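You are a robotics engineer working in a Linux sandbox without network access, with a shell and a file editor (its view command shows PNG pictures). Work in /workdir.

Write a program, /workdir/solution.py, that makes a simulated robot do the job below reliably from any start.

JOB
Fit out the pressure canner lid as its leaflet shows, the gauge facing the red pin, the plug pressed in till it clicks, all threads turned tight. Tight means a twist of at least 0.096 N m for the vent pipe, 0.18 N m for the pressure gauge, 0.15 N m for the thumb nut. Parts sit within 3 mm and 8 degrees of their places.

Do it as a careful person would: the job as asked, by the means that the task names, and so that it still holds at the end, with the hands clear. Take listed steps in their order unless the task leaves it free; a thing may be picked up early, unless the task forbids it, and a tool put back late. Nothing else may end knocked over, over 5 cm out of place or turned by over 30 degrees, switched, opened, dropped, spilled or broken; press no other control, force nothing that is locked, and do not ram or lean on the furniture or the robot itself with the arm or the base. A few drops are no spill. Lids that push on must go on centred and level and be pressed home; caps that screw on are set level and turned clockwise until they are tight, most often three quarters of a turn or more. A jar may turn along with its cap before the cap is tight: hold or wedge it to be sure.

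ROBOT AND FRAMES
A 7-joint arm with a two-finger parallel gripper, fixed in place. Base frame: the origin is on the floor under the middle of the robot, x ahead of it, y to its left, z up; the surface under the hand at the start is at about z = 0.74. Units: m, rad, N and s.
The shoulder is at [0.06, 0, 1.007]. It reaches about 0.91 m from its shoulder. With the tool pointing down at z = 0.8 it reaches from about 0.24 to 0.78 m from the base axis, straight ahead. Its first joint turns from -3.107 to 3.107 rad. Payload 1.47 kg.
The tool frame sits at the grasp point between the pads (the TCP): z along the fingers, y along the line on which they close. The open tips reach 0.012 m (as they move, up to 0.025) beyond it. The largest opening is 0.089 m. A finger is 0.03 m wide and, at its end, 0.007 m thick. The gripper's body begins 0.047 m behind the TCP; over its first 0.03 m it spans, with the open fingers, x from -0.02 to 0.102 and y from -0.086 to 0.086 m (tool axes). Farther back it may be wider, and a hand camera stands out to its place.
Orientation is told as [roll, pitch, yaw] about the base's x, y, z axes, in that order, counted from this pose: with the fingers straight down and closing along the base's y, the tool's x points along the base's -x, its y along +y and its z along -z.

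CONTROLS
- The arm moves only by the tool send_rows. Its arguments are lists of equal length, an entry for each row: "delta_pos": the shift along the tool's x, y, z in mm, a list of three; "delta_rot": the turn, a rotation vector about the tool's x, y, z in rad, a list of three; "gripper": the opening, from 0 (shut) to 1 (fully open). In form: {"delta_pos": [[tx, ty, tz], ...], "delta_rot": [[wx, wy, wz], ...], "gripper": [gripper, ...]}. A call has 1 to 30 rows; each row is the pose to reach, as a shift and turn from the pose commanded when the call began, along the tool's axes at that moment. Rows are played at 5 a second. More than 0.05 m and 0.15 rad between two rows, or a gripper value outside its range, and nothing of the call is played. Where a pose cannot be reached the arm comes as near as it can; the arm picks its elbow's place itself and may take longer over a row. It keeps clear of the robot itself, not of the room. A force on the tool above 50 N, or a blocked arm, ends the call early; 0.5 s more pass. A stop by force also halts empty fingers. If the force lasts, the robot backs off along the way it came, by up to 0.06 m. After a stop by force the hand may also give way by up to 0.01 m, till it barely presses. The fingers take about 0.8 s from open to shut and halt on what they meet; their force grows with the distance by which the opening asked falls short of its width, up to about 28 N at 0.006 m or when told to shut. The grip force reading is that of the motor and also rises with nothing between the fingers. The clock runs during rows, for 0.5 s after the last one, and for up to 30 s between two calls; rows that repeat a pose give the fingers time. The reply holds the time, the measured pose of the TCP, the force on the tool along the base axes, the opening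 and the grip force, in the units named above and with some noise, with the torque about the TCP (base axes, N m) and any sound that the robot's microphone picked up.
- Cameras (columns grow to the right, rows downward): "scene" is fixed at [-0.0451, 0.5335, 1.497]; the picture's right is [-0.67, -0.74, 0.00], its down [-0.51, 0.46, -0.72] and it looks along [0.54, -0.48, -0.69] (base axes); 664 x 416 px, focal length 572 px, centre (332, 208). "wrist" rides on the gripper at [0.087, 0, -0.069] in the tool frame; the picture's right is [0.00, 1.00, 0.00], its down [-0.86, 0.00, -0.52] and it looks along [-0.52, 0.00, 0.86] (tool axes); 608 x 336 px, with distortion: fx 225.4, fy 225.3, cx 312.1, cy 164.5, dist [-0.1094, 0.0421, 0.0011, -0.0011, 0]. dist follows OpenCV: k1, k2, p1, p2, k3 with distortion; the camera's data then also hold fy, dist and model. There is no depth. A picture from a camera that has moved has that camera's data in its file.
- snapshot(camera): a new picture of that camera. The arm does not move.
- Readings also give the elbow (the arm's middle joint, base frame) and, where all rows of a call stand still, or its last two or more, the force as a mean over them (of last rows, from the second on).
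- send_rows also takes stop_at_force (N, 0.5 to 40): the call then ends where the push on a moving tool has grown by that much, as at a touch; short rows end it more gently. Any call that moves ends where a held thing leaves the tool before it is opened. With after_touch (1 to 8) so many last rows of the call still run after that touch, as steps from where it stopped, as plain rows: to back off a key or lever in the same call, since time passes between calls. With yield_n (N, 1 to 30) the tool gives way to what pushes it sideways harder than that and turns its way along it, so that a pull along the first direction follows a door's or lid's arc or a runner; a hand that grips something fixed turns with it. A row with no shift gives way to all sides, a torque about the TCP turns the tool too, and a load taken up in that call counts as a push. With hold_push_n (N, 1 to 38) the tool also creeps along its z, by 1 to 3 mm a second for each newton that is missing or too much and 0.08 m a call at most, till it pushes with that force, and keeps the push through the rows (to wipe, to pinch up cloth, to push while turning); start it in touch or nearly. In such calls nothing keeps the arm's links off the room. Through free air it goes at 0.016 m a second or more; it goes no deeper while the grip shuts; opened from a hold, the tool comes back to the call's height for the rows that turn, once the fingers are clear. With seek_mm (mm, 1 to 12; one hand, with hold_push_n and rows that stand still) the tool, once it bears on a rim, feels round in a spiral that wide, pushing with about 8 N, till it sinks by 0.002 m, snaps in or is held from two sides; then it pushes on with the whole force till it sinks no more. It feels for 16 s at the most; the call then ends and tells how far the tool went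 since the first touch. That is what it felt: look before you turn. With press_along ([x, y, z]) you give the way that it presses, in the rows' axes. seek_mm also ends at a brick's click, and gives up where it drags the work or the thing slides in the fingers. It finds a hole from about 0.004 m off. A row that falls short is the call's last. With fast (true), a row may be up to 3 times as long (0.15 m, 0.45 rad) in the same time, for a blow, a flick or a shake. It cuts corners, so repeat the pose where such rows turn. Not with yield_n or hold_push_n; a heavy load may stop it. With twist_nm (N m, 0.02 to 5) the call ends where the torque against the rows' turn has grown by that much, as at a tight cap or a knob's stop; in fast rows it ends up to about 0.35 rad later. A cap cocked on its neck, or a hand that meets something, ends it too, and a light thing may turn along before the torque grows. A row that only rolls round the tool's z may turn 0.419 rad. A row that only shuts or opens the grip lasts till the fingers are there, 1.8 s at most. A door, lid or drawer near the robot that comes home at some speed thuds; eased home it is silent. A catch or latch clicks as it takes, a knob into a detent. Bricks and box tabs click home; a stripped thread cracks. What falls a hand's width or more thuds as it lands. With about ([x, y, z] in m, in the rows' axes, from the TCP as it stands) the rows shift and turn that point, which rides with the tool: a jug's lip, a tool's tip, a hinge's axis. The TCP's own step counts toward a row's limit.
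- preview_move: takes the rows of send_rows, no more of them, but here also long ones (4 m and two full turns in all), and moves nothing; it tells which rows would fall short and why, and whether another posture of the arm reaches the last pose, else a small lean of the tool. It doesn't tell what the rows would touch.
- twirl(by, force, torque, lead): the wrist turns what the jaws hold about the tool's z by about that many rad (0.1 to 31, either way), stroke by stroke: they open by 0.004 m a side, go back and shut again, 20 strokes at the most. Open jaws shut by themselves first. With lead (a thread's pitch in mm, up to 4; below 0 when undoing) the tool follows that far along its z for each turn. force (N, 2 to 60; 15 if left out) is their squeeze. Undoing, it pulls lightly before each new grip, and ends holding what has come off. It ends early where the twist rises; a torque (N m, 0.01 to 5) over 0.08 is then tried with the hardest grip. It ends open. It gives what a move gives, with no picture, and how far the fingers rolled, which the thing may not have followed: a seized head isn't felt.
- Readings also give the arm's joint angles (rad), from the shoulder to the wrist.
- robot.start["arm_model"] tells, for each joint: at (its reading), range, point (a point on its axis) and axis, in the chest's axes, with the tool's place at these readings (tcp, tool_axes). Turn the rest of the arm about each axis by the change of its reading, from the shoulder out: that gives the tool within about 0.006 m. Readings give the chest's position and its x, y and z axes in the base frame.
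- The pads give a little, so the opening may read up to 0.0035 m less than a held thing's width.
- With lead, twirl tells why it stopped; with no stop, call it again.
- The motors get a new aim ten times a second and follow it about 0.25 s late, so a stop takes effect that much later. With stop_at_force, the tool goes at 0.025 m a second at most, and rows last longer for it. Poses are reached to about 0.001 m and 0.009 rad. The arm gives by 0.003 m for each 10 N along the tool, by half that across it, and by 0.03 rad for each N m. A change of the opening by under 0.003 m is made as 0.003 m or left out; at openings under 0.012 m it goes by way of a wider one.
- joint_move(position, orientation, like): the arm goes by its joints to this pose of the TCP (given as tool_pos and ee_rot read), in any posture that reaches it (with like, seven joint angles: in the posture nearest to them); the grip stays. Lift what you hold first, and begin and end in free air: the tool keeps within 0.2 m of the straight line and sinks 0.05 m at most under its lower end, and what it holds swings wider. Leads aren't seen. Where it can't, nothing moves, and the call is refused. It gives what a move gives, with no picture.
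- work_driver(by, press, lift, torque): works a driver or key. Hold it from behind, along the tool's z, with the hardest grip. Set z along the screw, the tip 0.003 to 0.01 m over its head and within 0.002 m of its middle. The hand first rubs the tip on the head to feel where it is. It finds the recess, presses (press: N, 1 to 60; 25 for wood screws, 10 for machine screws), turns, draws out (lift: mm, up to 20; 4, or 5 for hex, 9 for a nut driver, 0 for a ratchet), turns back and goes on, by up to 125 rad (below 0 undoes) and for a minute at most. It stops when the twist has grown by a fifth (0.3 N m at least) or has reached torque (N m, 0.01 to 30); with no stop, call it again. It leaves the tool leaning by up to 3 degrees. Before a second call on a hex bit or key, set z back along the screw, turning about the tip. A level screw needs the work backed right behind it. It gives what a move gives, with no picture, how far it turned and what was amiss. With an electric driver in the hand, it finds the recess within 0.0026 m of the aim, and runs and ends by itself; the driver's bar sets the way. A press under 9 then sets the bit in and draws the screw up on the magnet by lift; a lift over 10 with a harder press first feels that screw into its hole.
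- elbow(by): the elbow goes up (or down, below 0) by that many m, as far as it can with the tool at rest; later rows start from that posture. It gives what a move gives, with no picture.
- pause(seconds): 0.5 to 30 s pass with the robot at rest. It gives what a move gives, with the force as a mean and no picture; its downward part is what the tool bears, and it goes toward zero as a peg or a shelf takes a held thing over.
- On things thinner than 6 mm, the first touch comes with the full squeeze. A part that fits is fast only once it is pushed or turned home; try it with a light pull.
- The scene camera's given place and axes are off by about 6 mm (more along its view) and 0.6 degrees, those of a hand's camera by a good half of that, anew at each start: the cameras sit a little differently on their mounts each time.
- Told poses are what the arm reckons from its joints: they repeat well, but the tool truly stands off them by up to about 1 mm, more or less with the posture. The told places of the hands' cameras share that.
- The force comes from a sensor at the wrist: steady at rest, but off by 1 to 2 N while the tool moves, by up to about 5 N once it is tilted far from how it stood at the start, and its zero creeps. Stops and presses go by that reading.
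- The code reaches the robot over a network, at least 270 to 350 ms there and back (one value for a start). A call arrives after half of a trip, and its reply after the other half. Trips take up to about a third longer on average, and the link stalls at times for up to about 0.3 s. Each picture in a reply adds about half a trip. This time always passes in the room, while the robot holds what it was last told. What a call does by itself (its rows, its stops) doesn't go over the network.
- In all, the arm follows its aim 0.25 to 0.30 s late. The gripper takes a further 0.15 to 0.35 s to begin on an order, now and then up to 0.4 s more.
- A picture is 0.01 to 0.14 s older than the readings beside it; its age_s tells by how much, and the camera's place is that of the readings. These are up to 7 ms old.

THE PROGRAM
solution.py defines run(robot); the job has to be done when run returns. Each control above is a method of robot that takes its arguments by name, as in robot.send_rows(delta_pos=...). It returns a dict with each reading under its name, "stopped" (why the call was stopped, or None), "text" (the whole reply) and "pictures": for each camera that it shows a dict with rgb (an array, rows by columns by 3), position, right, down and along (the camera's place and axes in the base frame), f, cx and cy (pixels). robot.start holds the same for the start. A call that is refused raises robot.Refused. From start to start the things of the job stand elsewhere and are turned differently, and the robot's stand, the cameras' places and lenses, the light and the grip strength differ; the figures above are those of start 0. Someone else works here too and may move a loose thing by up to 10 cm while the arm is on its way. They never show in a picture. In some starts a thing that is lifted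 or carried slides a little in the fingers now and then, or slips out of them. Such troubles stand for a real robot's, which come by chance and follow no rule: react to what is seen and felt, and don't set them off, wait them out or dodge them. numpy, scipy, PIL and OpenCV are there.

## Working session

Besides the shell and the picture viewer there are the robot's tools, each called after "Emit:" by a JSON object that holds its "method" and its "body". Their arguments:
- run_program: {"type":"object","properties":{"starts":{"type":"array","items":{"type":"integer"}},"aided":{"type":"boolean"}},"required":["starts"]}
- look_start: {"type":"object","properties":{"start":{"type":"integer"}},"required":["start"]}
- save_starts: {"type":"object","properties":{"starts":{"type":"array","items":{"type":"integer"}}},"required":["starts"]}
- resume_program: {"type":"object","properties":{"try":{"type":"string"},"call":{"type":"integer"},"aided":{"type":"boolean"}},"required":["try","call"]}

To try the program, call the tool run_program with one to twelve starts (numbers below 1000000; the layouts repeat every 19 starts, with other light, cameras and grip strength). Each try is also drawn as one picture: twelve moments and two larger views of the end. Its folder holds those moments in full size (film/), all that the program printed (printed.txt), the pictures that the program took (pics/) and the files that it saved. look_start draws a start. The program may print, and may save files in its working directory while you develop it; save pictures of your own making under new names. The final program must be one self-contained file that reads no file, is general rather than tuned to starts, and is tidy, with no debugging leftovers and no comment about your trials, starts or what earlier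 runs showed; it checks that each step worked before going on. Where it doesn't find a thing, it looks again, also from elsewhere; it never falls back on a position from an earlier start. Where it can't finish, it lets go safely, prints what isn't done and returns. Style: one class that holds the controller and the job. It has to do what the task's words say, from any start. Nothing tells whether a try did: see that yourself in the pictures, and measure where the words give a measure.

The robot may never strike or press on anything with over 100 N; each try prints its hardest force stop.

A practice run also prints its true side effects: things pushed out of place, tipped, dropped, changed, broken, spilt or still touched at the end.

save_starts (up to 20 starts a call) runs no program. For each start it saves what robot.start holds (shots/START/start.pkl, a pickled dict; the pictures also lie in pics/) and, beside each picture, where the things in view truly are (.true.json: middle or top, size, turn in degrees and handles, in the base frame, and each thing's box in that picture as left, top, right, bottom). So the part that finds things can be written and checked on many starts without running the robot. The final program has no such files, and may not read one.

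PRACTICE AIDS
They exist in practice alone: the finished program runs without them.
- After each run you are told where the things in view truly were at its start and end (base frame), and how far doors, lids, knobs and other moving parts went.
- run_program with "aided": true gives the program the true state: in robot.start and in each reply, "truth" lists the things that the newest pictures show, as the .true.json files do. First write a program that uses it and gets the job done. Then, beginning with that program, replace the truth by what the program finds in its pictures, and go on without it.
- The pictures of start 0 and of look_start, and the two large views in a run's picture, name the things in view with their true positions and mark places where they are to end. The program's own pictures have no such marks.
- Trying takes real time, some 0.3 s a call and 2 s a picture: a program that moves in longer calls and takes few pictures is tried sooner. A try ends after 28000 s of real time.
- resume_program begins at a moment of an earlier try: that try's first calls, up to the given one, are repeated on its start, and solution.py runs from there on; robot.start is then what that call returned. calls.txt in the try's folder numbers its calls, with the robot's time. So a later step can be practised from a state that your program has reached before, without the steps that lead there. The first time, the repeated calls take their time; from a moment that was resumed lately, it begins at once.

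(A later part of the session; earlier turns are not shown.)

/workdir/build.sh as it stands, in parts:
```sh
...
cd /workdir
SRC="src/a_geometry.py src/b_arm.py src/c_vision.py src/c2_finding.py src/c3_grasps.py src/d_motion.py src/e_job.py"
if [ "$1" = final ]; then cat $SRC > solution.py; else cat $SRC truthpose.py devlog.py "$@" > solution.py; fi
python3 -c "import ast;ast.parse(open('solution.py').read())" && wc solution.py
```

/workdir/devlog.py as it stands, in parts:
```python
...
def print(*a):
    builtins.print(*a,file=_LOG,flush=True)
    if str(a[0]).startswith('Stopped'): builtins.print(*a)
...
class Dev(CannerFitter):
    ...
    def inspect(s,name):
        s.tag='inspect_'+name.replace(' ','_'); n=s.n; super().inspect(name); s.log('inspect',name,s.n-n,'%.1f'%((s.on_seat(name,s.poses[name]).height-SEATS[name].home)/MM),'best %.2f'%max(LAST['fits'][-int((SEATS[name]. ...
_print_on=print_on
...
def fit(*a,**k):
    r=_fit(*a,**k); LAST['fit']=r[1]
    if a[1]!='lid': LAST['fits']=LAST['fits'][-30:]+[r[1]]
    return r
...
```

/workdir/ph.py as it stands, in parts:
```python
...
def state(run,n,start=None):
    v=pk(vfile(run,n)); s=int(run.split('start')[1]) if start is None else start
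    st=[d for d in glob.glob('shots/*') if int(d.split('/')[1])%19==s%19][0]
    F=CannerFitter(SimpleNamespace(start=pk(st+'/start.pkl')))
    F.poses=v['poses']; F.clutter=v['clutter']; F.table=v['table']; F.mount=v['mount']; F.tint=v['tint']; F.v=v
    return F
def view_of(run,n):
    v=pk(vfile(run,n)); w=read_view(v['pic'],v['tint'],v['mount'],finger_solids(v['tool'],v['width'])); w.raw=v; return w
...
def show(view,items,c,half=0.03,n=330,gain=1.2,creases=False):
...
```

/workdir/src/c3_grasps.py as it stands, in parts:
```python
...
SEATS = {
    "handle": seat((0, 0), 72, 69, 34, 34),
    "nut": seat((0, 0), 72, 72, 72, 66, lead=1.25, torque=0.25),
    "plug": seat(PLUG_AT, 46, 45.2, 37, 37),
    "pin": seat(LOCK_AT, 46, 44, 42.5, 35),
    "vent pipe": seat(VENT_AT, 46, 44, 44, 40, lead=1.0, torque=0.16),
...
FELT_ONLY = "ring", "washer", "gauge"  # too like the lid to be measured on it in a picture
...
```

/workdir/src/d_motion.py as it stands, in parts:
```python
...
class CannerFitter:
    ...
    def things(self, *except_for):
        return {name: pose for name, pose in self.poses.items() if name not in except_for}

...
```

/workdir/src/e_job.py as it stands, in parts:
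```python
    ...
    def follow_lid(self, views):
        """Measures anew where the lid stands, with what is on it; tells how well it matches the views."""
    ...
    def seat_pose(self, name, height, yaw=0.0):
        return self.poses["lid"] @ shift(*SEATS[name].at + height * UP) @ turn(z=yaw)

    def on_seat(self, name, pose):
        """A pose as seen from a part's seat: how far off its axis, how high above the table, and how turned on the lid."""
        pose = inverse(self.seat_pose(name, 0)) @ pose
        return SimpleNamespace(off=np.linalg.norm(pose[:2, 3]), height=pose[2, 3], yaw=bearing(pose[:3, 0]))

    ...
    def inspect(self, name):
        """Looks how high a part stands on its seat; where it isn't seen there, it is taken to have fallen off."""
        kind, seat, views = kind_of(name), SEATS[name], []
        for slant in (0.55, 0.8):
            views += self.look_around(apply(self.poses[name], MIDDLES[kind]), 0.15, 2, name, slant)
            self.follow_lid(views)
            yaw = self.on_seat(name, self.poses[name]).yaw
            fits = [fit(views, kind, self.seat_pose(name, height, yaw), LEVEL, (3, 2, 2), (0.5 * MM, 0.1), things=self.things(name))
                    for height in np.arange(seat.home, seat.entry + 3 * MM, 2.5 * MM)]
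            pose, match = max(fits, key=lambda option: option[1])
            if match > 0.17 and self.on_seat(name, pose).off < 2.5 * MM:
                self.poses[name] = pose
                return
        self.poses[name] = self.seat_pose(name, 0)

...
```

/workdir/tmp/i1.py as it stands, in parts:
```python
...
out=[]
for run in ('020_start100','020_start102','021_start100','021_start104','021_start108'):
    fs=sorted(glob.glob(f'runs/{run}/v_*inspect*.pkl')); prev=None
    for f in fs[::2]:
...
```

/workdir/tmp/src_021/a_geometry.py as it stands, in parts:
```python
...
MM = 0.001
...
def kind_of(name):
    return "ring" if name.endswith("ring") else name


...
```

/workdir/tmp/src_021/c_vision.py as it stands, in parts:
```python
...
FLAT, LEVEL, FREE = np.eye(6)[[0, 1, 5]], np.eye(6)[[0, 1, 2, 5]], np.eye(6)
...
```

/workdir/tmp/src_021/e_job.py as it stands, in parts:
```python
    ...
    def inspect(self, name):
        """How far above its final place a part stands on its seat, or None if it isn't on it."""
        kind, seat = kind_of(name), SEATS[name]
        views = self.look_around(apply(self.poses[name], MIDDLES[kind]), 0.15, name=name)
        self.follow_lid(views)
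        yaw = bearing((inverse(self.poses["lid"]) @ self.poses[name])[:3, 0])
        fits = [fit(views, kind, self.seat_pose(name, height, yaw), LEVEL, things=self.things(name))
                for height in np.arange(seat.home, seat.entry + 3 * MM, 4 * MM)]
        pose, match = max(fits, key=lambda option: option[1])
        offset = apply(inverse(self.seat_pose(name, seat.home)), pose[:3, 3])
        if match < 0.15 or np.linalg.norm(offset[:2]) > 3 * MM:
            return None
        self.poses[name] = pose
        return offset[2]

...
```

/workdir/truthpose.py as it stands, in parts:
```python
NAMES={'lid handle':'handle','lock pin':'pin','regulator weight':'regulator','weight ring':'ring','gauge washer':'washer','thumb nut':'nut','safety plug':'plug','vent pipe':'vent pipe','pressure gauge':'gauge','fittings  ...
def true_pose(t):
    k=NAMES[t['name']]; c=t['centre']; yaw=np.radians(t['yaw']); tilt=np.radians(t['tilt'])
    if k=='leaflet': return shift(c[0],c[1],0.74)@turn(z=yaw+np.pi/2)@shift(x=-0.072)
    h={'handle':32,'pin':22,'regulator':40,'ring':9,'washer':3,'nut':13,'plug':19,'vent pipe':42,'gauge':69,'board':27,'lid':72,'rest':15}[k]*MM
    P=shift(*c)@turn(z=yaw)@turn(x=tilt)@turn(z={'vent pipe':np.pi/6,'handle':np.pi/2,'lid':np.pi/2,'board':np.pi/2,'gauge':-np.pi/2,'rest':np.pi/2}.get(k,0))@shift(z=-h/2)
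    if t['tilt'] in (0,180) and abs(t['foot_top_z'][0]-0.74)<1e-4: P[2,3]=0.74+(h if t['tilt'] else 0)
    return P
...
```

```bash
cd /workdir; cat > tmp/i2.py <<'E'
from ph import *
def insp(F,views,name,yaw):
    kind,seat=kind_of(name),SEATS[name]; out=''
    for free,reaches,lee,stepz in ((LEVEL,(5,4,3,2,2),3,5),(np.eye(6)[[2,5]],(5,4,3,2,2),3,5),(np.eye(6)[[2,5]],(3,2,2),2,3)):
        fits=[fit(views,kind,F.seat_pose(name,h,yaw),free,reaches,(lee*MM,0.1),things=F.things(name)) for h in np.arange(seat.home,seat.entry+3*MM,stepz*MM)]
        p,m=max(fits,key=lambda o:o[1]); o=F.on_seat(name,p); o0=F.on_seat(name,fits[0][0]); out+=f' | {m:.2f} h {(o.height-seat.home)/MM:4.1f} o {o.off/MM:.1f} ({fits[0][1]:.2f} {(o0.height-seat.home)/MM:4.1f})'
    return out
out=[]
for run in ('020_start100','020_start102','021_start100','021_start104','021_start108'):
    fs=sorted(glob.glob(f'runs/{run}/v_*inspect*.pkl')); prev=None
    for f in fs[::2]:
        n=int(f.split('v_')[1][:3]); name=f.split('inspect_')[1][:-4].replace('_',' ')
        if kind_of(name) in FELT_ONLY: continue
        try: views=[view_of(run,n),view_of(run,n+1)]
        except: continue
        F=state(run,n); F.follow_lid(views); yaw=F.on_seat(name,F.poses[name]).yaw
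        T=[true_pose(t) for t in views[1].raw['truth'] if NAMES.get(t['name'])==kind_of(name)]
        s=f'{name:10s} {run[:3]} {run[-3:]} true {(T[0][2,3]-0.74-SEATS[name].home)/MM if T else 99:4.1f} lidz {(F.poses["lid"][2,3]-.74)/MM:4.1f}'+insp(F,views,name,yaw)
        out.append(s); prev=(name,views,F.poses['lid'])
print('\n'.join(sorted(out)))
E
OMP_NUM_THREADS=1 PYTHONPATH=$PYTHONPATH:. python3 tmp/i2.py 2>&1 | tail -50
```

```text
handle     020 100 true  0.0 lidz  0.0 | 0.33 h  0.6 o 0.2 (0.33  0.6) | 0.33 h  0.7 o 0.0 (0.33  0.7) | 0.33 h  0.6 o 0.0 (0.33  0.6)
handle     020 102 true  0.0 lidz  0.1 | 0.31 h  0.5 o 0.4 (0.31  0.4) | 0.27 h  0.2 o 0.0 (0.27  0.1) | 0.27 h  0.2 o 0.0 (0.27  0.1)
handle     021 100 true  0.0 lidz -0.3 | 0.33 h  0.3 o 0.9 (0.33  0.3) | 0.23 h -0.2 o 0.0 (0.23 -0.3) | 0.23 h -0.3 o 0.0 (0.23 -0.3)
handle     021 104 true  0.0 lidz -0.2 | 0.33 h  0.3 o 1.0 (0.33  0.3) | 0.21 h  0.5 o 0.0 (0.21  0.5) | 0.21 h  0.5 o 0.0 (0.21  0.5)
handle     021 108 true  0.0 lidz  0.1 | 0.33 h  0.3 o 0.5 (0.33  0.3) | 0.29 h  0.5 o 0.0 (0.29  0.5) | 0.29 h  0.5 o 0.0 (0.29  0.5)
nut        020 100 true  5.5 lidz -0.0 | 0.49 h  5.0 o 0.1 (0.49  5.0) | 0.50 h  5.0 o 0.0 (0.50  5.0) | 0.49 h  5.0 o 0.0 (0.49  4.8)
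nut        020 100 true -0.5 lidz  0.0 | 0.44 h -1.5 o 0.7 (0.44 -1.5) | 0.47 h -0.4 o 0.0 (0.47 -0.4) | 0.46 h -0.3 o 0.0 (0.46 -0.3)
nut        020 100 true -0.5 lidz -0.0 | 0.49 h  3.2 o 1.8 (0.49  3.1) | 0.36 h  5.3 o 0.0 (0.36  5.3) | 0.36 h  5.4 o 0.0 (0.33  0.7)
nut        020 102 true  5.5 lidz -0.1 | 0.52 h  5.9 o 0.2 (0.52  5.9) | 0.52 h  6.0 o 0.0 (0.52  5.9) | 0.53 h  6.1 o 0.0 (0.50  5.8)
nut        020 102 true -0.5 lidz -0.1 | 0.60 h -0.4 o 0.1 (0.60 -0.4) | 0.60 h -0.3 o 0.0 (0.60 -0.3) | 0.59 h -0.2 o 0.0 (0.59 -0.2)
nut        020 102 true -0.5 lidz -0.2 | 0.54 h  3.3 o 1.6 (0.54  3.3) | 0.33 h  5.1 o 0.0 (0.33  5.0) | 0.34 h  5.0 o 0.0 (0.33  0.9)
nut        021 100 true  5.5 lidz -0.3 | 0.49 h  5.0 o 0.1 (0.48  4.9) | 0.47 h  5.0 o 0.0 (0.46  4.9) | 0.48 h  5.5 o 0.0 (0.46  4.8)
nut        021 100 true -0.5 lidz -0.2 | 0.52 h -1.0 o 0.0 (0.52 -1.0) | 0.52 h -0.9 o 0.0 (0.50 -1.0) | 0.51 h -0.9 o 0.0 (0.51 -0.9)
nut        021 100 true -0.5 lidz -0.6 | 0.40 h  4.3 o 0.6 (0.40  4.0) | 0.39 h  5.2 o 0.0 (0.38  5.1) | 0.40 h  5.1 o 0.0 (0.36  1.0)
nut        021 104 true  5.5 lidz  0.0 | 0.39 h  5.4 o 0.5 (0.39  5.3) | 0.37 h  6.2 o 0.0 (0.37  6.2) | 0.38 h  6.6 o 0.0 (0.32  4.6)
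nut        021 104 true -0.5 lidz -0.1 | 0.44 h  3.5 o 1.6 (0.44  3.5) | 0.32 h  5.4 o 0.0 (0.32  5.3) | 0.33 h  5.5 o 0.0 (0.33  1.0)
nut        021 104 true -0.5 lidz -0.4 | 0.48 h -1.2 o 0.5 (0.48 -1.2) | 0.49 h -0.8 o 0.0 (0.49 -0.8) | 0.49 h -0.6 o 0.0 (0.49 -0.6)
nut        021 108 true  5.5 lidz  0.2 | 0.41 h  5.4 o 0.4 (0.41  5.4) | 0.44 h  6.5 o 0.0 (0.44  6.4) | 0.43 h  6.4 o 0.0 (0.39  5.3)
nut        021 108 true -0.5 lidz  0.1 | 0.45 h  1.3 o 0.5 (0.44 -0.8) | 0.46 h  0.7 o 0.0 (0.44  0.4) | 0.49 h  1.4 o 0.0 (0.46  0.4)
nut        021 108 true -0.5 lidz -0.0 | 0.38 h  3.9 o 1.2 (0.37  3.7) | 0.35 h  6.0 o 0.0 (0.35  6.0) | 0.37 h  0.9 o 0.0 (0.37  0.9)
pin        020 100 true  0.0 lidz  0.2 | 0.67 h -0.0 o 0.6 (0.67 -0.1) | 0.55 h  0.3 o 0.0 (0.55  0.3) | 0.55 h  0.5 o 0.0 (0.55  0.3)
pin        020 102 true  0.0 lidz -0.1 | 0.68 h -0.9 o 0.4 (0.68 -0.9) | 0.67 h -0.4 o 0.0 (0.67 -0.4) | 0.66 h -0.3 o 0.0 (0.66 -0.3)
pin        021 100 true  0.0 lidz -0.2 | 0.67 h -0.4 o 0.6 (0.67 -0.4) | 0.56 h -0.5 o 0.0 (0.55 -0.8) | 0.56 h -0.5 o 0.0 (0.56 -0.7)
pin        021 104 true  0.0 lidz -0.6 | 0.68 h -1.3 o 1.0 (0.68 -1.3) | 0.47 h -0.1 o 0.0 (0.47 -0.1) | 0.48 h -0.2 o 0.0 (0.48 -0.2)
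pin        021 108 true  0.0 lidz -0.0 | 0.75 h -0.0 o 0.5 (0.75 -0.0) | 0.71 h  0.6 o 0.0 (0.71  0.6) | 0.71 h  0.6 o 0.0 (0.71  0.6)
plug       020 100 true  0.5 lidz  0.3 | 0.66 h -0.2 o 0.2 (0.66 -0.3) | 0.65 h -0.2 o 0.0 (0.65 -0.3) | 0.65 h -0.2 o 0.0 (0.64 -0.3)
plug       020 100 true  1.5 lidz  0.4 | 0.67 h  0.9 o 0.5 (0.67  0.9) | 0.58 h  0.3 o 0.0 (0.58  0.3) | 0.58 h  0.5 o 0.0 (0.58  0.3)
plug       020 102 true  0.5 lidz -0.1 | 0.66 h -0.2 o 0.4 (0.66 -0.2) | 0.63 h  0.3 o 0.0 (0.63  0.3) | 0.63 h  0.4 o 0.0 (0.63  0.3)
plug       021 100 true  0.5 lidz  0.3 | 0.64 h -0.2 o 0.2 (0.64 -0.2) | 0.62 h -0.2 o 0.0 (0.62 -0.3) | 0.62 h -0.1 o 0.0 (0.62 -0.3)
plug       021 100 true  1.5 lidz  0.3 | 0.67 h  0.6 o 0.4 (0.67  0.6) | 0.56 h  0.7 o 0.0 (0.56  0.7) | 0.56 h  0.9 o 0.0 (0.56  0.8)
plug       021 104 true  0.5 lidz -0.4 | 0.63 h -0.3 o 0.3 (0.63 -0.3) | 0.60 h -0.1 o 0.0 (0.60 -0.1) | 0.59 h  0.2 o 0.0 (0.59 -0.0)
plug       021 108 true  0.5 lidz -0.0 | 0.72 h  0.4 o 0.3 (0.72  0.4) | 0.72 h  0.8 o 0.0 (0.72  0.8) | 0.72 h  0.8 o 0.0 (0.72  0.8)
regulator  020 100 true -0.0 lidz -0.2 | 0.21 h -0.4 o 0.2 (0.21 -0.4) | 0.21 h -0.2 o 0.0 (0.21 -0.2) | 0.21 h -0.2 o 0.0 (0.21 -0.2)
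regulator  020 102 true -0.0 lidz -0.2 | 0.35 h  0.6 o 0.5 (0.35  0.5) | 0.31 h  1.0 o 0.0 (0.31  1.0) | 0.31 h  1.0 o 0.0 (0.31  1.0)
regulator  021 100 true -0.0 lidz -0.6 | 0.30 h  0.2 o 0.3 (0.30  0.2) | 0.28 h  0.0 o 0.0 (0.28  0.0) | 0.28 h  0.2 o 0.0 (0.28  0.0)
regulator  021 104 true -0.0 lidz -0.5 | 0.35 h  0.8 o 1.6 (0.35  0.7) | 0.16 h  1.0 o 0.0 (0.16  1.0) | 0.16 h  0.5 o 0.0 (0.16  0.5)
regulator  021 108 true -0.0 lidz -0.2 | 0.35 h  0.6 o 0.8 (0.34  0.6) | 0.22 h -0.0 o 0.0 (0.22 -0.0) | 0.22 h  0.1 o 0.0 (0.22 -0.0)
vent pipe  020 100 true  0.0 lidz -0.2 | 0.43 h -1.3 o 0.9 (0.43 -1.3) | 0.42 h -2.4 o 0.0 (0.42 -2.4) | 0.38 h -2.2 o 0.0 (0.38 -2.2)
vent pipe  020 100 true  0.0 lidz -0.3 | 0.42 h  2.2 o 0.7 (0.41  1.7) | 0.35 h  2.9 o 0.0 (0.34  2.1) | 0.35 h  1.5 o 0.0 (0.35  1.5)
vent pipe  020 100 true  4.0 lidz -0.4 | 0.43 h  3.3 o 0.5 (0.43  3.0) | 0.39 h  2.7 o 0.0 (0.39  2.5) | 0.39 h  2.7 o 0.0 (0.38  2.4)
vent pipe  020 102 true  0.0 lidz -0.3 | 0.33 h -0.3 o 0.4 (0.33 -0.3) | 0.31 h -0.3 o 0.0 (0.31 -0.3) | 0.32 h  0.3 o 0.0 (0.31 -0.3)
vent pipe  020 102 true  4.0 lidz -0.3 | 0.36 h  2.9 o 0.4 (0.36  2.7) | 0.37 h  3.2 o 0.0 (0.36  3.1) | 0.38 h  3.7 o 0.0 (0.36  2.9)
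vent pipe  021 100 true  0.0 lidz -0.2 | 0.40 h -1.9 o 0.5 (0.40 -1.9) | 0.43 h -1.8 o 0.0 (0.43 -1.8) | 0.36 h -1.3 o 0.0 (0.36 -1.3)
vent pipe  021 100 true  0.0 lidz -0.3 | 0.41 h  1.0 o 1.8 (0.41  0.7) | 0.31 h  3.7 o 0.0 (0.29  0.5) | 0.31 h  3.5 o 0.0 (0.30 -0.5)
vent pipe  021 100 true  4.0 lidz -0.5 | 0.43 h  2.5 o 0.3 (0.41  2.3) | 0.40 h  2.6 o 0.0 (0.40  2.4) | 0.42 h  2.8 o 0.0 (0.39  2.3)
vent pipe  021 104 true  0.0 lidz -0.3 | 0.30 h -0.4 o 0.6 (0.30 -0.4) | 0.24 h  0.6 o 0.0 (0.23 -0.6) | 0.24 h -0.4 o 0.0 (0.24 -0.4)
vent pipe  021 104 true  4.0 lidz -0.4 | 0.40 h  3.4 o 0.6 (0.40  3.3) | 0.34 h  3.7 o 0.0 (0.34  3.7) | 0.35 h  3.8 o 0.0 (0.33  3.6)
vent pipe  021 108 true  0.0 lidz -0.1 | 0.43 h -0.1 o 0.5 (0.43 -0.5) | 0.39 h  0.1 o 0.0 (0.38 -0.3) | 0.38 h  0.2 o 0.0 (0.38 -0.3)
vent pipe  021 108 true  4.0 lidz -0.2 | 0.36 h  4.2 o 0.2 (0.36  3.7) | 0.37 h  4.0 o 0.0 (0.37  4.0) | 0.37 h  4.4 o 0.0 (0.28  0.5)
```

```bash
cd /workdir; ls runs/020_start102/ | grep -i "inspect" | head -20; cat > tmp/i3.py <<'E'
from ph import *
ims=[]
for run in ('020_start102','021_start104'):
    fs=sorted(glob.glob(f'runs/{run}/v_*inspect_nut*.pkl'))
    for f in fs:
        n=int(f.split('v_')[1][:3]); v=view_of(run,n); F=state(run,n); F.follow_lid([v])
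        p=F.seat_pose('nut',0.066); ims.append(show(v,[('nut',p)],p[:3,3]+[0,0,0.006],0.025,260))
        print(run,n,np.round((v.camera[:3,3]-p[:3,3])*1000))
cv2.imwrite('tmp/b.png',np.vstack([np.hstack(ims[:6]),np.hstack(ims[6:12])]))
E
OMP_NUM_THREADS=1 PYTHONPATH=$PYTHONPATH:. python3 tmp/i3.py
```

```text
v_017_inspect_handle.pkl
v_018_inspect_handle.pkl
v_024_inspect_nut.pkl
v_025_inspect_nut.pkl
v_026_inspect_nut.pkl
v_027_inspect_nut.pkl
v_028_inspect_nut.pkl
v_034_inspect_plug.pkl
v_035_inspect_plug.pkl
v_041_inspect_pin.pkl
v_042_inspect_pin.pkl
v_063_inspect_vent_pipe.pkl
v_064_inspect_vent_pipe.pkl
v_065_inspect_vent_pipe.pkl
v_066_inspect_vent_pipe.pkl
v_067_inspect_vent_pipe.pkl
v_073_inspect_regulator.pkl
v_074_inspect_regulator.pkl
v_080_inspect_first_ring.pkl
v_081_inspect_first_ring.pkl
020_start102 24 [-39.  67. 146.]
020_start102 25 [ 79.  -0. 146.]
020_start102 26 [-75.  43. 132.]
020_start102 27 [ 77.  -1. 146.]
020_start102 28 [-39.  68. 145.]
021_start104 24 [ 39.  64. 141.]
021_start104 25 [-76.   2. 143.]
021_start104 26 [-72.  45. 129.]
021_start104 27 [ 77.  -2. 142.]
021_start104 28 [-36.  66. 141.]Traceback (most recent call last):
  File "/workdir/tmp/i3.py", line 9, in <module>
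    cv2.imwrite('tmp/b.png',np.vstack([np.hstack(ims[:6]),np.hstack(ims[6:12])]))
                            ~~~~~~~~~^^^^^^^^^^^^^^^^^^^^^^^^^^^^^^^^^^^^^^^^^^^
    return _nx.concatenate(arrs, 0, dtype=dtype, casting=casting)
           ~~~~~~~~~~~~~~~^^^^^^^^^^^^^^^^^^^^^^^^^^^^^^^^^^^^^^^
ValueError: all the input array dimensions except for the concatenation axis must match exactly, but along dimension 1, the array at index 0 has size 1560 and the array at index 1 has size 1040
```

View /workdir/tmp/b.png

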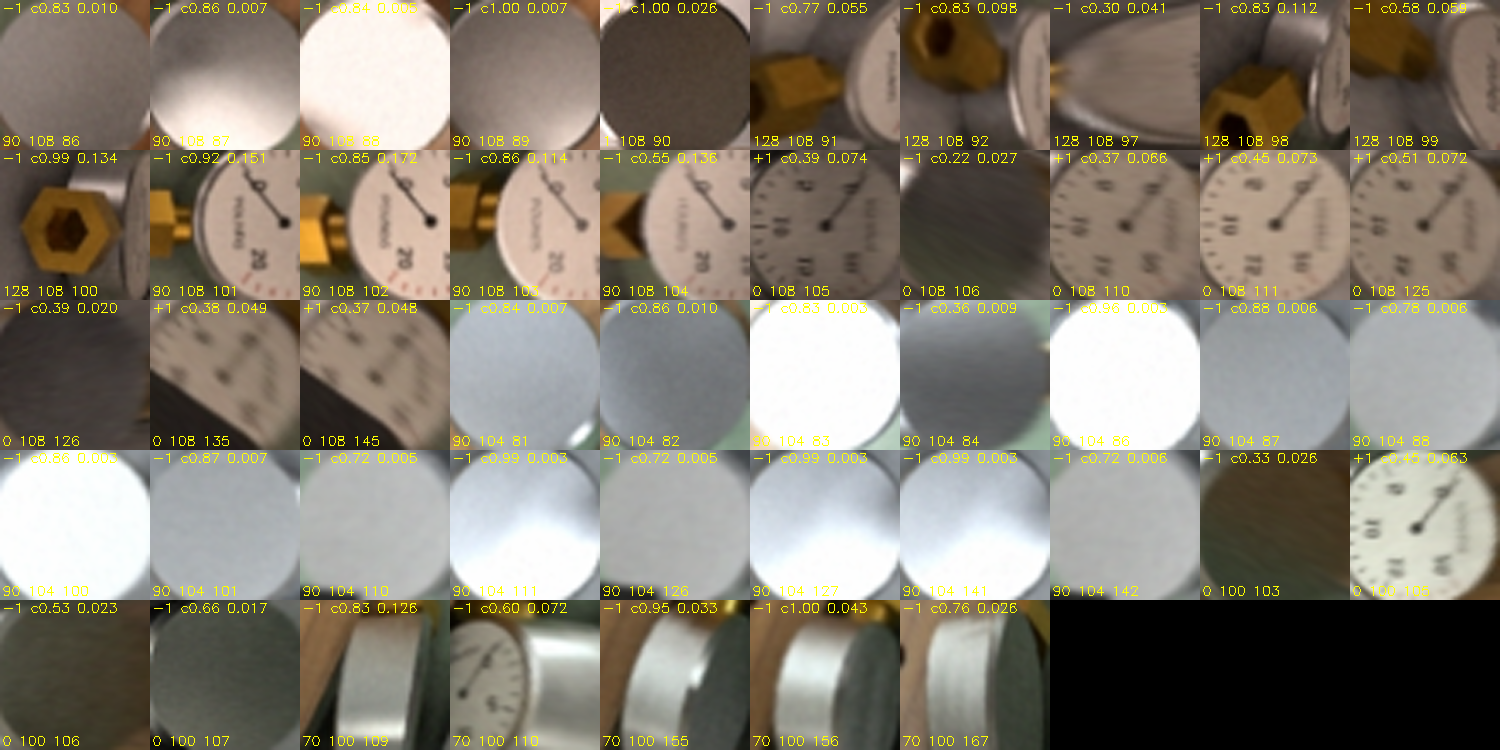

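```bash
cd /workdir; cat ed.py; python3 - <<'E'
p='src/e_job.py'; s=open(p).read()
a='''            fits = [fit(views, kind, self.seat_pose(name, height, yaw), LEVEL, (3, 2, 2), (0.5 * MM, 0.1), things=self.things(name))
                    for height in np.arange(seat.home, seat.entry + 3 * MM, 2.5 * MM)]
            pose, match = max(fits, key=lambda option: option[1])
            if match > 0.17 and'''
b='''            fits = [fit(views, kind, self.seat_pose(name, height, yaw), LEVEL, things=self.things(name))
                    for height in np.arange(seat.home, seat.entry + 3 * MM, 5 * MM)]
            pose, match = max(fits, key=lambda option: option[1])
            if match > 0.16 and'''
assert a in s; open(p,'w').write(s.replace(a,b))
p='devlog.py'; s=open(p).read(); s=s.replace('/0.0025+1)','/0.005+1)'); open(p,'w').write(s)
E
./build.sh; cat sm.py; cat lg.sh
```

```text
def sub(p,pairs):
    s=open(p).read()
    for a,b in pairs:
        assert a in s,(p,a)
        s=s.replace(a,b)
    open(p,'w').write(s)
def block(p,a,b,new):
    s=open(p).read(); i=s.index(a); j=s.index(b,i) if b else len(s); open(p,'w').write(s[:i]+new+s[j:])
 1553  9880 85306 solution.py
import sys,glob,re
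for d in sorted(sum([glob.glob(f'runs/{a}*') for a in sys.argv[1:]],[])):
    L=open(d+'/log.txt').read().split('\n'); print('==',d[5:],L[-2][:110] if L[-2].startswith('Stopped') else 'END '+L[-2][:22])
    last=None; n=0
    for i,l in enumerate(L):
        if ('Trying' in l or '*****' in l and l[0]=='[' or 'thud' in l or 'crack' in l or 'NOT FOUND' in l) and n<9:
            l=l.replace('deg','').replace('Trying again:','TRY')[:120]
            if l!=last: print('  ',i+1,l); n+=1
            last=l
    taps={}
    for l in L:
        m=re.search(r'picked ([a-z ]+) width',l)
        if m: cur=m.group(1)[:7]; taps.setdefault(cur,[]).append(0)
        if 'lowered: part' in l: taps[cur][-1]+=1
    print('   taps',' '.join(f'{k}{v}'.replace(' ','') for k,v in taps.items() if v!=[1]))
#!/bin/bash
# lg.sh RUN FROM_PATTERN N
awk -v p="$2" '$0~p{f=1} f' runs/$1/log.txt | grep -v 'None$' | grep -v 'twirl.*| *|' | head -${3:-40} | sed 's/ q .*//; s/deg//' | cut -c1-150
```

Emit:
{"method": "run_program", "body": {"starts": [100,102,104], "aided": true}}

```text
start 100: the program ran to its end; ended at 2805 s after 1276 calls; force stops 0; side effects: none; picture: runs/027_start100/film.png
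truly, at the start (base frame, m): lid handle middle [0.323, 0.565, 0.756], turned 43.0 degrees; lock pin middle [0.673, 0.345, 0.751], turned 18.0 degrees; regulator weight middle [0.191, 0.52, 0.76], turned 152.0 degrees; weight ring middle [0.102, 0.485, 0.744], turned -26.0 degrees; weight ring middle [0.285, 0.632, 0.744], turned 34.0 degrees; gauge washer middle [0.154, 0.425, 0.756], turned -65.0 degrees; thumb nut middle [0.149, 0.559, 0.746], turned 75.0 degrees; safety plug middle [0.478, 0.298, 0.749], turned 125.0 degrees; vent pipe middle [0.629, 0.269, 0.75], turned 74.0 degrees; pressure gauge middle [0.583, 0.315, 0.792], turned -45.0 degrees; pressure canner lid middle [0.371, 0.385, 0.776], turned -45.0 degrees; washer rest middle [0.154, 0.425, 0.747], turned -65.0 degrees; canner lid leaflet middle [0.54, 0.554, 0.883], turned -45.0 degrees; long rail middle [0.064, 0.544, 0.762], turned -45.0 degrees; fittings board middle [0.527, 0.258, 0.753], turned -45.0 degrees; short rail middle [0.16, 0.641, 0.762], turned -45.0 degrees
truly, at the end (base frame, m): lid handle middle [0.418, 0.366, 0.79], turned 0.0 degrees; lock pin middle [0.418, 0.295, 0.786], turned 143.0 degrees; regulator weight middle [0.484, 0.326, 0.82], turned 136.0 degrees; weight ring middle [0.484, 0.326, 0.82], turned 2.0 degrees; weight ring middle [0.485, 0.326, 0.811], turned 122.0 degrees; gauge washer middle [0.419, 0.432, 0.787], turned -63.0 degrees; thumb nut middle [0.419, 0.365, 0.812], turned -69.0 degrees; safety plug middle [0.352, 0.328, 0.787], turned 84.0 degrees; vent pipe middle [0.484, 0.326, 0.801], turned -78.0 degrees; pressure gauge middle [0.477, 0.42, 0.784], turned -95.0 degrees; short rail middle [0.225, 0.706, 0.762], turned -45.0 degrees; long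 rail middle [0.16, 0.705, 0.762], turned -45.0 degrees; short rail middle [0.16, 0.641, 0.762], turned -45.0 degrees; long rail middle [0.064, 0.544, 0.762], turned -45.0 degrees; long rail middle [0.032, 0.576, 0.762], turned -45.0 degrees; towel holder middle [-0.025, 0.753, 0.749], turned -45.0 degrees
Stopped too many pictures

start 102: the program ran to its end; ended at 2629 s after 1150 calls; force stops 0; side effects: none; picture: runs/027_start102/film.png
truly, at the start (base frame, m): lid handle middle [0.272, 0.694, 0.756], turned 48.0 degrees; lock pin middle [0.462, 0.323, 0.751], turned 108.0 degrees; regulator weight middle [0.114, 0.573, 0.76], turned -6.0 degrees; weight ring middle [0.139, 0.468, 0.744], turned 80.0 degrees; weight ring middle [0.218, 0.61, 0.744], turned 83.0 degrees; gauge washer middle [0.185, 0.532, 0.756], turned -50.0 degrees; thumb nut middle [0.198, 0.686, 0.746], turned 177.0 degrees; safety plug middle [0.586, 0.316, 0.749], turned -56.0 degrees; vent pipe middle [0.396, 0.219, 0.75], turned -33.0 degrees; pressure gauge middle [0.627, 0.337, 0.75], turned 179.0 degrees; long rail middle [0.064, 0.615, 0.762], turned -45.0 degrees; long rail middle [0.032, 0.647, 0.762], turned -45.0 degrees; washer rest middle [0.185, 0.532, 0.747], turned -50.0 degrees; short rail middle [0.16, 0.712, 0.762], turned -45.0 degrees; long rail middle [0.16, 0.776, 0.762], turned -45.0 degrees; towel holder middle [-0.025, 0.824, 0.749], turned -45.0 degrees
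truly, at the end (base frame, m): lid handle middle [0.436, 0.435, 0.79], turned 18.0 degrees; lock pin middle [0.457, 0.368, 0.786], turned 156.0 degrees; regulator weight middle [0.51, 0.419, 0.82], turned 74.0 degrees; weight ring middle [0.51, 0.419, 0.811], turned 131.0 degrees; weight ring middle [0.509, 0.419, 0.82], turned 131.0 degrees; gauge washer middle [0.414, 0.497, 0.787], turned -48.0 degrees; thumb nut middle [0.435, 0.435, 0.812], turned 44.0 degrees; safety plug middle [0.384, 0.378, 0.787], turned 66.0 degrees; pressure gauge middle [0.41, 0.65, 0.763], turned -84.0 degrees; pressure canner lid middle [0.435, 0.435, 0.776], turned 18.0 degrees; washer rest middle [0.185, 0.532, 0.747], turned -50.0 degrees; fittings board middle [0.541, 0.316, 0.753], turned -46.0 degrees; long rail middle [0.064, 0.615, 0.762], turned -45.0 degrees; canner lid leaflet middle [0.542, 0.628, 0.883], turned -45.0 degrees; short rail middle [0.16, 0.712, 0.762], turned -45.0 degrees; long rail middle [0.032, 0.647, 0.762], turned -45.0 degrees
Stopped too many pictures

start 104: the program ran to its end; ended at 1040 s after 484 calls; force stops 3, the hardest at 65 N; side effects: none; picture: runs/027_start104/film.png
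truly, at the start (base frame, m): lid handle middle [0.202, 0.697, 0.756], turned -145.0 degrees; lock pin middle [0.39, 0.25, 0.751], turned -153.0 degrees; regulator weight middle [0.274, 0.771, 0.76], turned 151.0 degrees; weight ring middle [0.214, 0.631, 0.744], turned -37.0 degrees; weight ring middle [0.277, 0.652, 0.744], turned -54.0 degrees; gauge washer middle [0.08, 0.447, 0.756], turned -52.0 degrees; thumb nut middle [0.116, 0.607, 0.746], turned -47.0 degrees; safety plug middle [0.287, 0.209, 0.749], turned 33.0 degrees; vent pipe middle [0.255, 0.273, 0.75], turned 138.0 degrees; pressure gauge middle [0.438, 0.233, 0.768], turned 105.0 degrees; long rail middle [0.028, 0.58, 0.762], turned -45.0 degrees; long rail middle [-0.004, 0.612, 0.762], turned -45.0 degrees; washer rest middle [0.08, 0.447, 0.747], turned -52.0 degrees; short rail middle [0.125, 0.677, 0.762], turned -45.0 degrees; long rail middle [0.125, 0.74, 0.762], turned -45.0 degrees; towel holder middle [-0.06, 0.788, 0.749], turned -45.0 degrees
truly, at the end (base frame, m): lid handle middle [0.327, 0.366, 0.79], turned 128.0 degrees; lock pin middle [0.272, 0.322, 0.786], turned -139.0 degrees; regulator weight middle [0.274, 0.771, 0.76], turned 151.0 degrees; weight ring middle [0.214, 0.631, 0.744], turned -37.0 degrees; weight ring middle [0.277, 0.652, 0.744], turned -54.0 degrees; gauge washer middle [0.08, 0.447, 0.756], turned -52.0 degrees; thumb nut middle [0.327, 0.366, 0.812], turned -1.0 degrees; safety plug middle [0.256, 0.394, 0.787], turned 85.0 degrees; vent pipe middle [0.337, 0.29, 0.805], turned -97.0 degrees; pressure gauge middle [0.438, 0.233, 0.768], turned 105.0 degrees; short rail middle [0.125, 0.677, 0.762], turned -45.0 degrees; long rail middle [0.125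, 0.74, 0.762], turned -45.0 degrees; short rail middle [0.19, 0.741, 0.762], turned -45.0 degrees; long rail middle [0.028, 0.58, 0.762], turned -45.0 degrees; long rail middle [-0.004, 0.612, 0.762], turned -45.0 degrees; towel holder middle [-0.06, 0.788, 0.749], turned -45.0 degrees
Stopped too many pictures
```

```bash
cd /workdir; python3 sm.py 027; ./lg.sh 027_start104 "picked vent" 70
```

```text
== 027_start100 Stopped too many pictures
   43 [195 t=569 p40] hold plug shift -4.8 -0.0 3.6 at -33.8 63.9 65.0 tilt 0 err 4.0 2.7 -4.1 1 ******
   86 [386 t=1075 p69] DONE first ring at -38.0 -65.8 71.3 tilt 0 err -0.5 -0.6 -47.0 0 ****** yaw 60.3 False
   100 [460 t=1224 p81] DONE washer at 66.0 -0.0 50.1 tilt 0 err -0.6 -0.3 -20.9 0 ****** yaw -60.1 False
   116 TRY the fingers missed the gauge.
   117 [557 t=1429 p93] search gauge 0.06 3 match 0.05 NOT FOUND
   167 [772 t=1863 p111] hold gauge shift 0.0 -0.1 0.0 at 65.5 -1.8 104.8 tilt 0 err 0.9 -0.8 3.4 0 ******
   183 TRY the gauge doesn't go into its place.
   247 TRY the fingers missed the gauge.
   248 [1175 t=2645 p130] search gauge 0.06 3 match 0.05 NOT FOUND
   taps plug[1,1,1] pin[3] second[2] gauge[3,1,22,15,8]
== 027_start102 Stopped too many pictures
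   47 TRY the pin slipped out of the fingers.
   48 [217 t=719 p42] search pin 0.06 3 match 0.19 NOT FOUND
   85 TRY the regulator slipped out of the fingers.
   86 [372 t=1141 p71] search regulator 0.06 3 match 0.02 NOT FOUND
   100 [447 t=1292 p86] DONE first ring at -38.0 -65.8 71.0 tilt 0 err -1.4 0.1 -48.3 1 ****** yaw 15.2 False
   106 [478 t=1357 p91] DONE second ring at -38.0 -65.8 80.2 tilt 0 err -0.2 -0.9 8.9 0 ****** yaw 14.9 False
   112 [509 t=1418 p96] DONE washer at 66.0 -0.0 50.3 tilt 0 err 0.4 0.0 -20.7 0 ****** yaw -59.5 False
   150 TRY the gauge doesn't go into its place.
   180    [810] t=2003 send_rows z 111.9 w 58.8 F -0.1 -0.3 -0.8 M [0.07, 0.08, -0.04] |  | thud 
   taps pin[0,1,1] regulat[0,1] gauge[15,1,9,1,2]
== 027_start104 Stopped too many pictures
   12 [80 t=155 p22] search nut 0.06 3 match 0.54 at -23.0 286.8 4.2 tilt 180 err 1.5 0.2 -2.6 180 ******
   18 TRY the nut slipped out of the fingers.
   47 TRY the plug slipped out of the fingers.
   74 TRY the vent pipe slipped out of the fingers.
   80 [383 t=890 p65] search vent pipe 0.06 1 match 0.13 NOT FOUND
   81 [392 t=902 p68] search vent pipe 0.16 3 match 0.04 NOT FOUND
   82 [422 t=941 p78] search vent pipe 0.42 10 match 0.03 NOT FOUND
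   83 [452 t=983 p88] search vent pipe 0.42 10 match 0.03 NOT FOUND
   84 [482 t=1030 p98] search vent pipe 0.42 10 match 0.03 NOT FOUND
   taps nut[0,1,1] ventpi[2]
[304 t=750 p63] picked vent pipe width 6.7 match 0.50
[308 t=758 p64] hold vent pipe shift 0.0 0.0 0.0 at -38.1 -65.5 81.6 tilt 0 err 1.3 -1.2 0.7 3
[313 t=769 p64]    lowered: part at -38.4 -65.8 46.5 F -0.3 0.1 0.4 aim 3: 0.09
[317 t=776 p64]    engages False 3 F -0.5 -0.1 -0.2
[321 t=782 p64]    lowered: part at -36.5 -67.1 46.9 F -0.7 -0.4 0.1 aim 1: 0.12
[325 t=790 p64]    engages False 3 F -0.3 -0.3 -0.6
Trying again: the vent pipe slipped out of the fingers.
   [333] t=802 joint_move z 114.3 w 14.0 F -0.2 -0.3 -1.4 M [0.04, 0.01, -0.01] | the force on the tool passed its limit at 65 N (the readings |  
   [354] t=841 joint_move z 94.0 w 14.3 F -0.2 -0.5 0.0 M [0.08, -0.04, 0.03] | the held thing left the tool; the commanded pose is now the  |  
   [357] t=844 send_rows z 90.8 w 14.3 F 0.0 -0.4 0.9 M [0.07, 0.0, 0.01] | stopped in row 2: the force on the tool passed its limit at  |  
   [368] t=865 send_rows z 91.2 w 13.5 F -0.6 -1.0 1.4 M [0.12, -0.05, 0.01] | stopped in row 2: the force on the tool passed its limit at  |  
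   [378] t=883 send_rows z 94.3 w 14.0 F -0.4 -1.5 1.7 M [0.1, 0.02, 0.04] | stopped in row 1: the held thing left the tool; the commande |  
[383 t=890 p65] search vent pipe 0.06 1 match 0.13 NOT FOUND
[392 t=902 p68] search vent pipe 0.16 3 match 0.04 NOT FOUND
[422 t=941 p78] search vent pipe 0.42 10 match 0.03 NOT FOUND
[452 t=983 p88] search vent pipe 0.42 10 match 0.03 NOT FOUND
[482 t=1030 p98] search vent pipe 0.42 10 match 0.03 NOT FOUND
Stopped too many pictures
```

```bash
cd /workdir; ./lg.sh 027_start100 "DONE washer" 90
```

```text
[460 t=1224 p81] DONE washer at 66.0 -0.0 50.1 tilt 0 err -0.6 -0.3 -20.9 0 ****** yaw -60.1 False
[471 t=1243 p84] search gauge 0.06 3 match 0.31 at 98.9 -199.9 52.4 tilt 0 err 1.5 0.1 0.1 0
[471 t=1243 p84] plan gauge 0>0 1.7s cost 0.07 way (0, 0) at 0.0 0.0 -6.0 pick 0 c0.00 place 0 c0.00
[480 t=1270 p85] picked gauge width 20.0 match 0.40
[483 t=1273 p86] hold gauge shift -0.0 0.0 0.0 at 66.0 0.6 103.0 tilt 0 err 1.0 0.1 -0.3 1
[486 t=1279 p86]    lowered: part at 65.4 -0.0 53.6 F 1.2 0.2 -4.4 aim 1: 0.25
[490 t=1287 p86]    engages False 3 F 0.1 -0.7 -0.9
[498 t=1304 p86]    lowered: part at 68.0 -1.6 55.2 F 0.3 -0.7 0.1 aim 5: 0.09
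[502 t=1312 p86]    engages False 3 F 0.2 -0.6 -0.8
[507 t=1321 p86]    lowered: part at 64.8 1.3 54.6 F 0.4 -1.0 0.2 aim 2: 0.22
[509 t=1325 p86]    engages True 1 F 1.0 0.1 -5.0
   print 0.0098
   [530] t=1362 send_rows z 115.7 w 20.4 F -0.7 1.0 0.0 M [-0.09, -0.06, -0.59] |  |  
   [531] t=1366 send_rows z 115.7 w 20.4 F 1.2 -2.2 0.0 M [0.2, -0.22, -0.49] |  |  
   [537] t=1384 send_rows z 115.1 w 20.0 F -3.5 -0.3 0.4 M [0.18, 0.27, -0.02] |  |  
   [538] t=1390 send_rows z 115.2 w 20.0 F -3.7 -2.3 0.1 M [0.04, 0.22, -0.02] |  |  
Trying again: the fingers missed the gauge.
[557 t=1429 p93] search gauge 0.06 3 match 0.05 NOT FOUND
[566 t=1444 p96] search gauge 0.16 3 match 0.33 at 141.0 61.1 13.4 tilt 87 err 0.8 -0.2 -1.0 2
[577 t=1473 p99] search gauge 0.06 3 match 0.29 at 141.0 61.2 13.3 tilt 86 err 0.7 -0.2 -1.1 1
[577 t=1473 p99] plan gauge 86>90 1.3s cost 3.00 way (4, 170) at -8.0 -0.0 -3.0 pick -2 c1.91 place -10 c0.00
[577 t=1473 p99] plan gauge 86>90 1.4s cost 3.00 way (4, 170) at -8.0 -0.0 -3.0 pick -2 c1.91 place -10 c0.00
[577 t=1473 p99] plan gauge 86>90 2.8s cost 2.52 way (5, 40) at -4.0 0.0 -2.0 pick 32 c0.47 place 40 c0.00
[577 t=1473 p99] plan gauge 86>90 2.6s cost 2.39 way (5, 40) at -4.0 0.0 -3.0 pick 32 c0.61 place 40 c0.08
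[583 t=1502 p100]    lowered short by 1.9
[585 t=1506 p100] picked gauge width 52.0 match 0.57
[590 t=1517 p100]    lowered: part at -40.4 278.9 11.5 F 0.5 -1.1 0.1 
[602 t=1538 p103] search gauge 0.06 3 match 0.57 at -14.5 255.2 9.9 tilt 90 err 0.6 0.2 -0.5 0
[602 t=1538 p103] plan gauge 90>0 3.6s cost 2.09 way (1, 140) at 12.0 0.0 -4.5 pick -40 c0.00 place 50 c0.00
[611 t=1563 p104] picked gauge width 52.0 match 0.46
[615 t=1570 p105] hold gauge shift 0.0 -0.0 0.0 at 65.2 -1.0 104.6 tilt 0 err 1.0 -0.8 1.2 0
[615 t=1570 p105]    lid 1 match 0.04 1.7 1.2 0.0 -0.31
[618 t=1577 p105]    lowered: part at 66.6 -0.2 56.5 F 0.2 -1.0 0.4 aim 1: 0.28
[622 t=1584 p105]    engages False 3 F 0.2 -1.0 -1.0
[628 t=1596 p105]    lowered: part at 67.8 -1.7 56.5 F 0.0 -1.1 0.3 aim 3: 0.26
[632 t=1603 p105]    engages False 3 F 0.0 -0.9 -1.1
[636 t=1610 p105]    lowered: part at 64.6 1.7 56.7 F 0.1 -1.0 0.4 aim 1: 0.16
[640 t=1618 p105]    engages False 3 F 0.2 -0.8 -1.0
[645 t=1626 p105]    lowered: part at 68.4 0.3 56.6 F 0.0 -1.0 0.2 aim 2: 0.27
[649 t=1634 p105]    engages False 3 F 0.1 -0.7 -1.1
[654 t=1643 p105]    lowered: part at 63.9 -0.5 57.1 F 0.2 -0.8 0.0 aim 2: 0.05
[658 t=1651 p105]    engages False 3 F 0.1 -0.8 -1.2
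[664 t=1662 p105]    lowered: part at 67.1 2.2 58.4 F 0.1 -0.9 0.0 aim 3: 0.19
[668 t=1670 p105]    engages False 3 F 0.2 -0.7 -1.0
[674 t=1682 p105]    lowered: part at 65.5 -2.0 58.5 F 0.3 -0.7 0.0 aim 3: 0.24
[677 t=1687 p105]    engages True 2 F -2.2 0.7 -6.2
   print 0.0414
[694 t=1716 p109]    lid 1 match 0.05 -2.1 -1.1 0.0 -1.36
   [698] t=1726 send_rows z 116.0 w 20.0 F -1.0 2.2 -0.3 M [0.12, 0.02, -0.05] |  |  
   [699] t=1727 send_rows z 116.0 w 20.0 F -0.8 2.4 -0.2 M [0.11, 0.06, -0.35] |  |  
[700 t=1730 p109] wound -1 yaw -104.3
[704 t=1735 p110] hold gauge shift -0.0 0.2 -0.0 at 66.2 0.2 103.3 tilt 0 err 0.8 -0.7 -1.1 0
[704 t=1735 p110]    lid 1 match 0.07 1.1 -1.7 0.0 -3.11
[708 t=1745 p110]    lowered: part at 66.1 -0.0 54.8 F 0.1 -0.9 0.3 aim 2: 0.11
[712 t=1752 p110]    engages False 3 F 0.2 -0.8 -1.3
[716 t=1760 p110]    lowered: part at 68.2 -1.3 54.6 F 0.1 -0.8 0.0 aim 1: 0.16
[720 t=1767 p110]    engages False 3 F 0.2 -0.7 -1.2
[728 t=1784 p110]    lowered: part at 64.5 1.6 54.5 F 0.2 -0.8 -0.1 aim 5: 0.28
[732 t=1792 p110]    engages False 3 F 0.2 -0.7 -1.1
[737 t=1801 p110]    lowered: part at 68.0 1.2 54.5 F 0.1 -1.0 -0.1 aim 2: 0.16
[741 t=1808 p110]    engages False 3 F 0.3 -0.8 -1.1
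[746 t=1818 p110]    lowered: part at 64.1 -1.0 58.0 F 0.2 -0.9 0.3 aim 2: 0.24
[750 t=1825 p110]    engages False 3 F 0.5 -0.8 -1.1
[756 t=1836 p110]    lowered: part at 66.4 2.0 58.1 F 0.2 -0.9 0.1 aim 3: 0.27
[760 t=1844 p110]    engages False 3 F 0.2 -0.9 -1.1
[765 t=1853 p110]    lowered: part at 65.6 -2.0 58.1 F 0.5 -0.6 0.2 aim 2: 0.13
[769 t=1860 p110]    engages False 3 F 0.3 -0.6 -1.1
[772 t=1863 p111] hold gauge shift 0.0 -0.1 0.0 at 65.5 -1.8 104.8 tilt 0 err 0.9 -0.8 3.4 0 ******
[772 t=1863 p111]    lid 1 match 0.07 0.8 -1.3 0.0 -0.89
[775 t=1869 p111]    lowered: part at 66.3 0.2 58.2 F 0.3 -0.6 0.0 aim 1: 0.16
[779 t=1877 p111]    engages False 3 F 0.3 -0.6 -0.9
[787 t=1894 p111]    lowered: part at 67.9 -0.8 58.2 F 0.2 -0.9 0.2 aim 5: 0.56
[791 t=1901 p111]    engages False 3 F 0.0 -0.7 -0.9
[796 t=1910 p111]    lowered: part at 64.8 1.5 57.8 F 0.3 -0.6 0.1 aim 2: 0.26
[800 t=1918 p111]    engages False 3 F 0.2 -0.6 -1.1
[804 t=1924 p111]    lowered: part at 67.9 0.7 58.0 F -0.4 -1.0 0.3 aim 1: 0.10
[808 t=1932 p111]    engages False 3 F 0.2 -0.6 -1.1
[816 t=1948 p111]    lowered: part at 64.4 -0.4 58.1 F 0.0 -0.7 0.0 aim 5: 0.25
[820 t=1956 p111]    engages False 3 F 0.0 -0.7 -1.0
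[828 t=1973 p111]    lowered: part at 66.5 2.4 58.1 F 0.1 -0.9 0.0 aim 5: 0.22
[832 t=1980 p111]    engages False 3 F 0.2 -0.7 -1.1
[840 t=1997 p111]    lowered: part at 65.4 -1.7 58.0 F 0.1 -1.0 0.3 aim 5: 0.72
[844 t=2004 p111]    engages False 3 F 0.2 -0.8 -0.9
Trying again: the gauge doesn't go into its place.
[851 t=2018 p111]    lowered: part at -0.4 195.4 2.9 F 0.4 -0.9 0.3 
[864 t=2039 p114] search gauge 0.06 3 match 0.28 at 1.2 195.3 33.3 tilt 0 err 1.4 0.7 -1.6 0
[864 t=2039 p114] plan gauge 0>0 1.5s cost 0.05 way (1, 90) at 0.0 0.0 -6.0 pick 0 c0.00 place 0 c0.00
[872 t=2062 p115] picked gauge width 52.8 match 0.66
[876 t=2068 p116] hold gauge shift -0.1 0.0 -0.1 at 65.6 -1.0 103.1 tilt 0 err -0.4 -0.4 -1.2 0
[876 t=2068 p116]    lid 1 match 0.10 0.8 -3.3 0.0 -0.62
```

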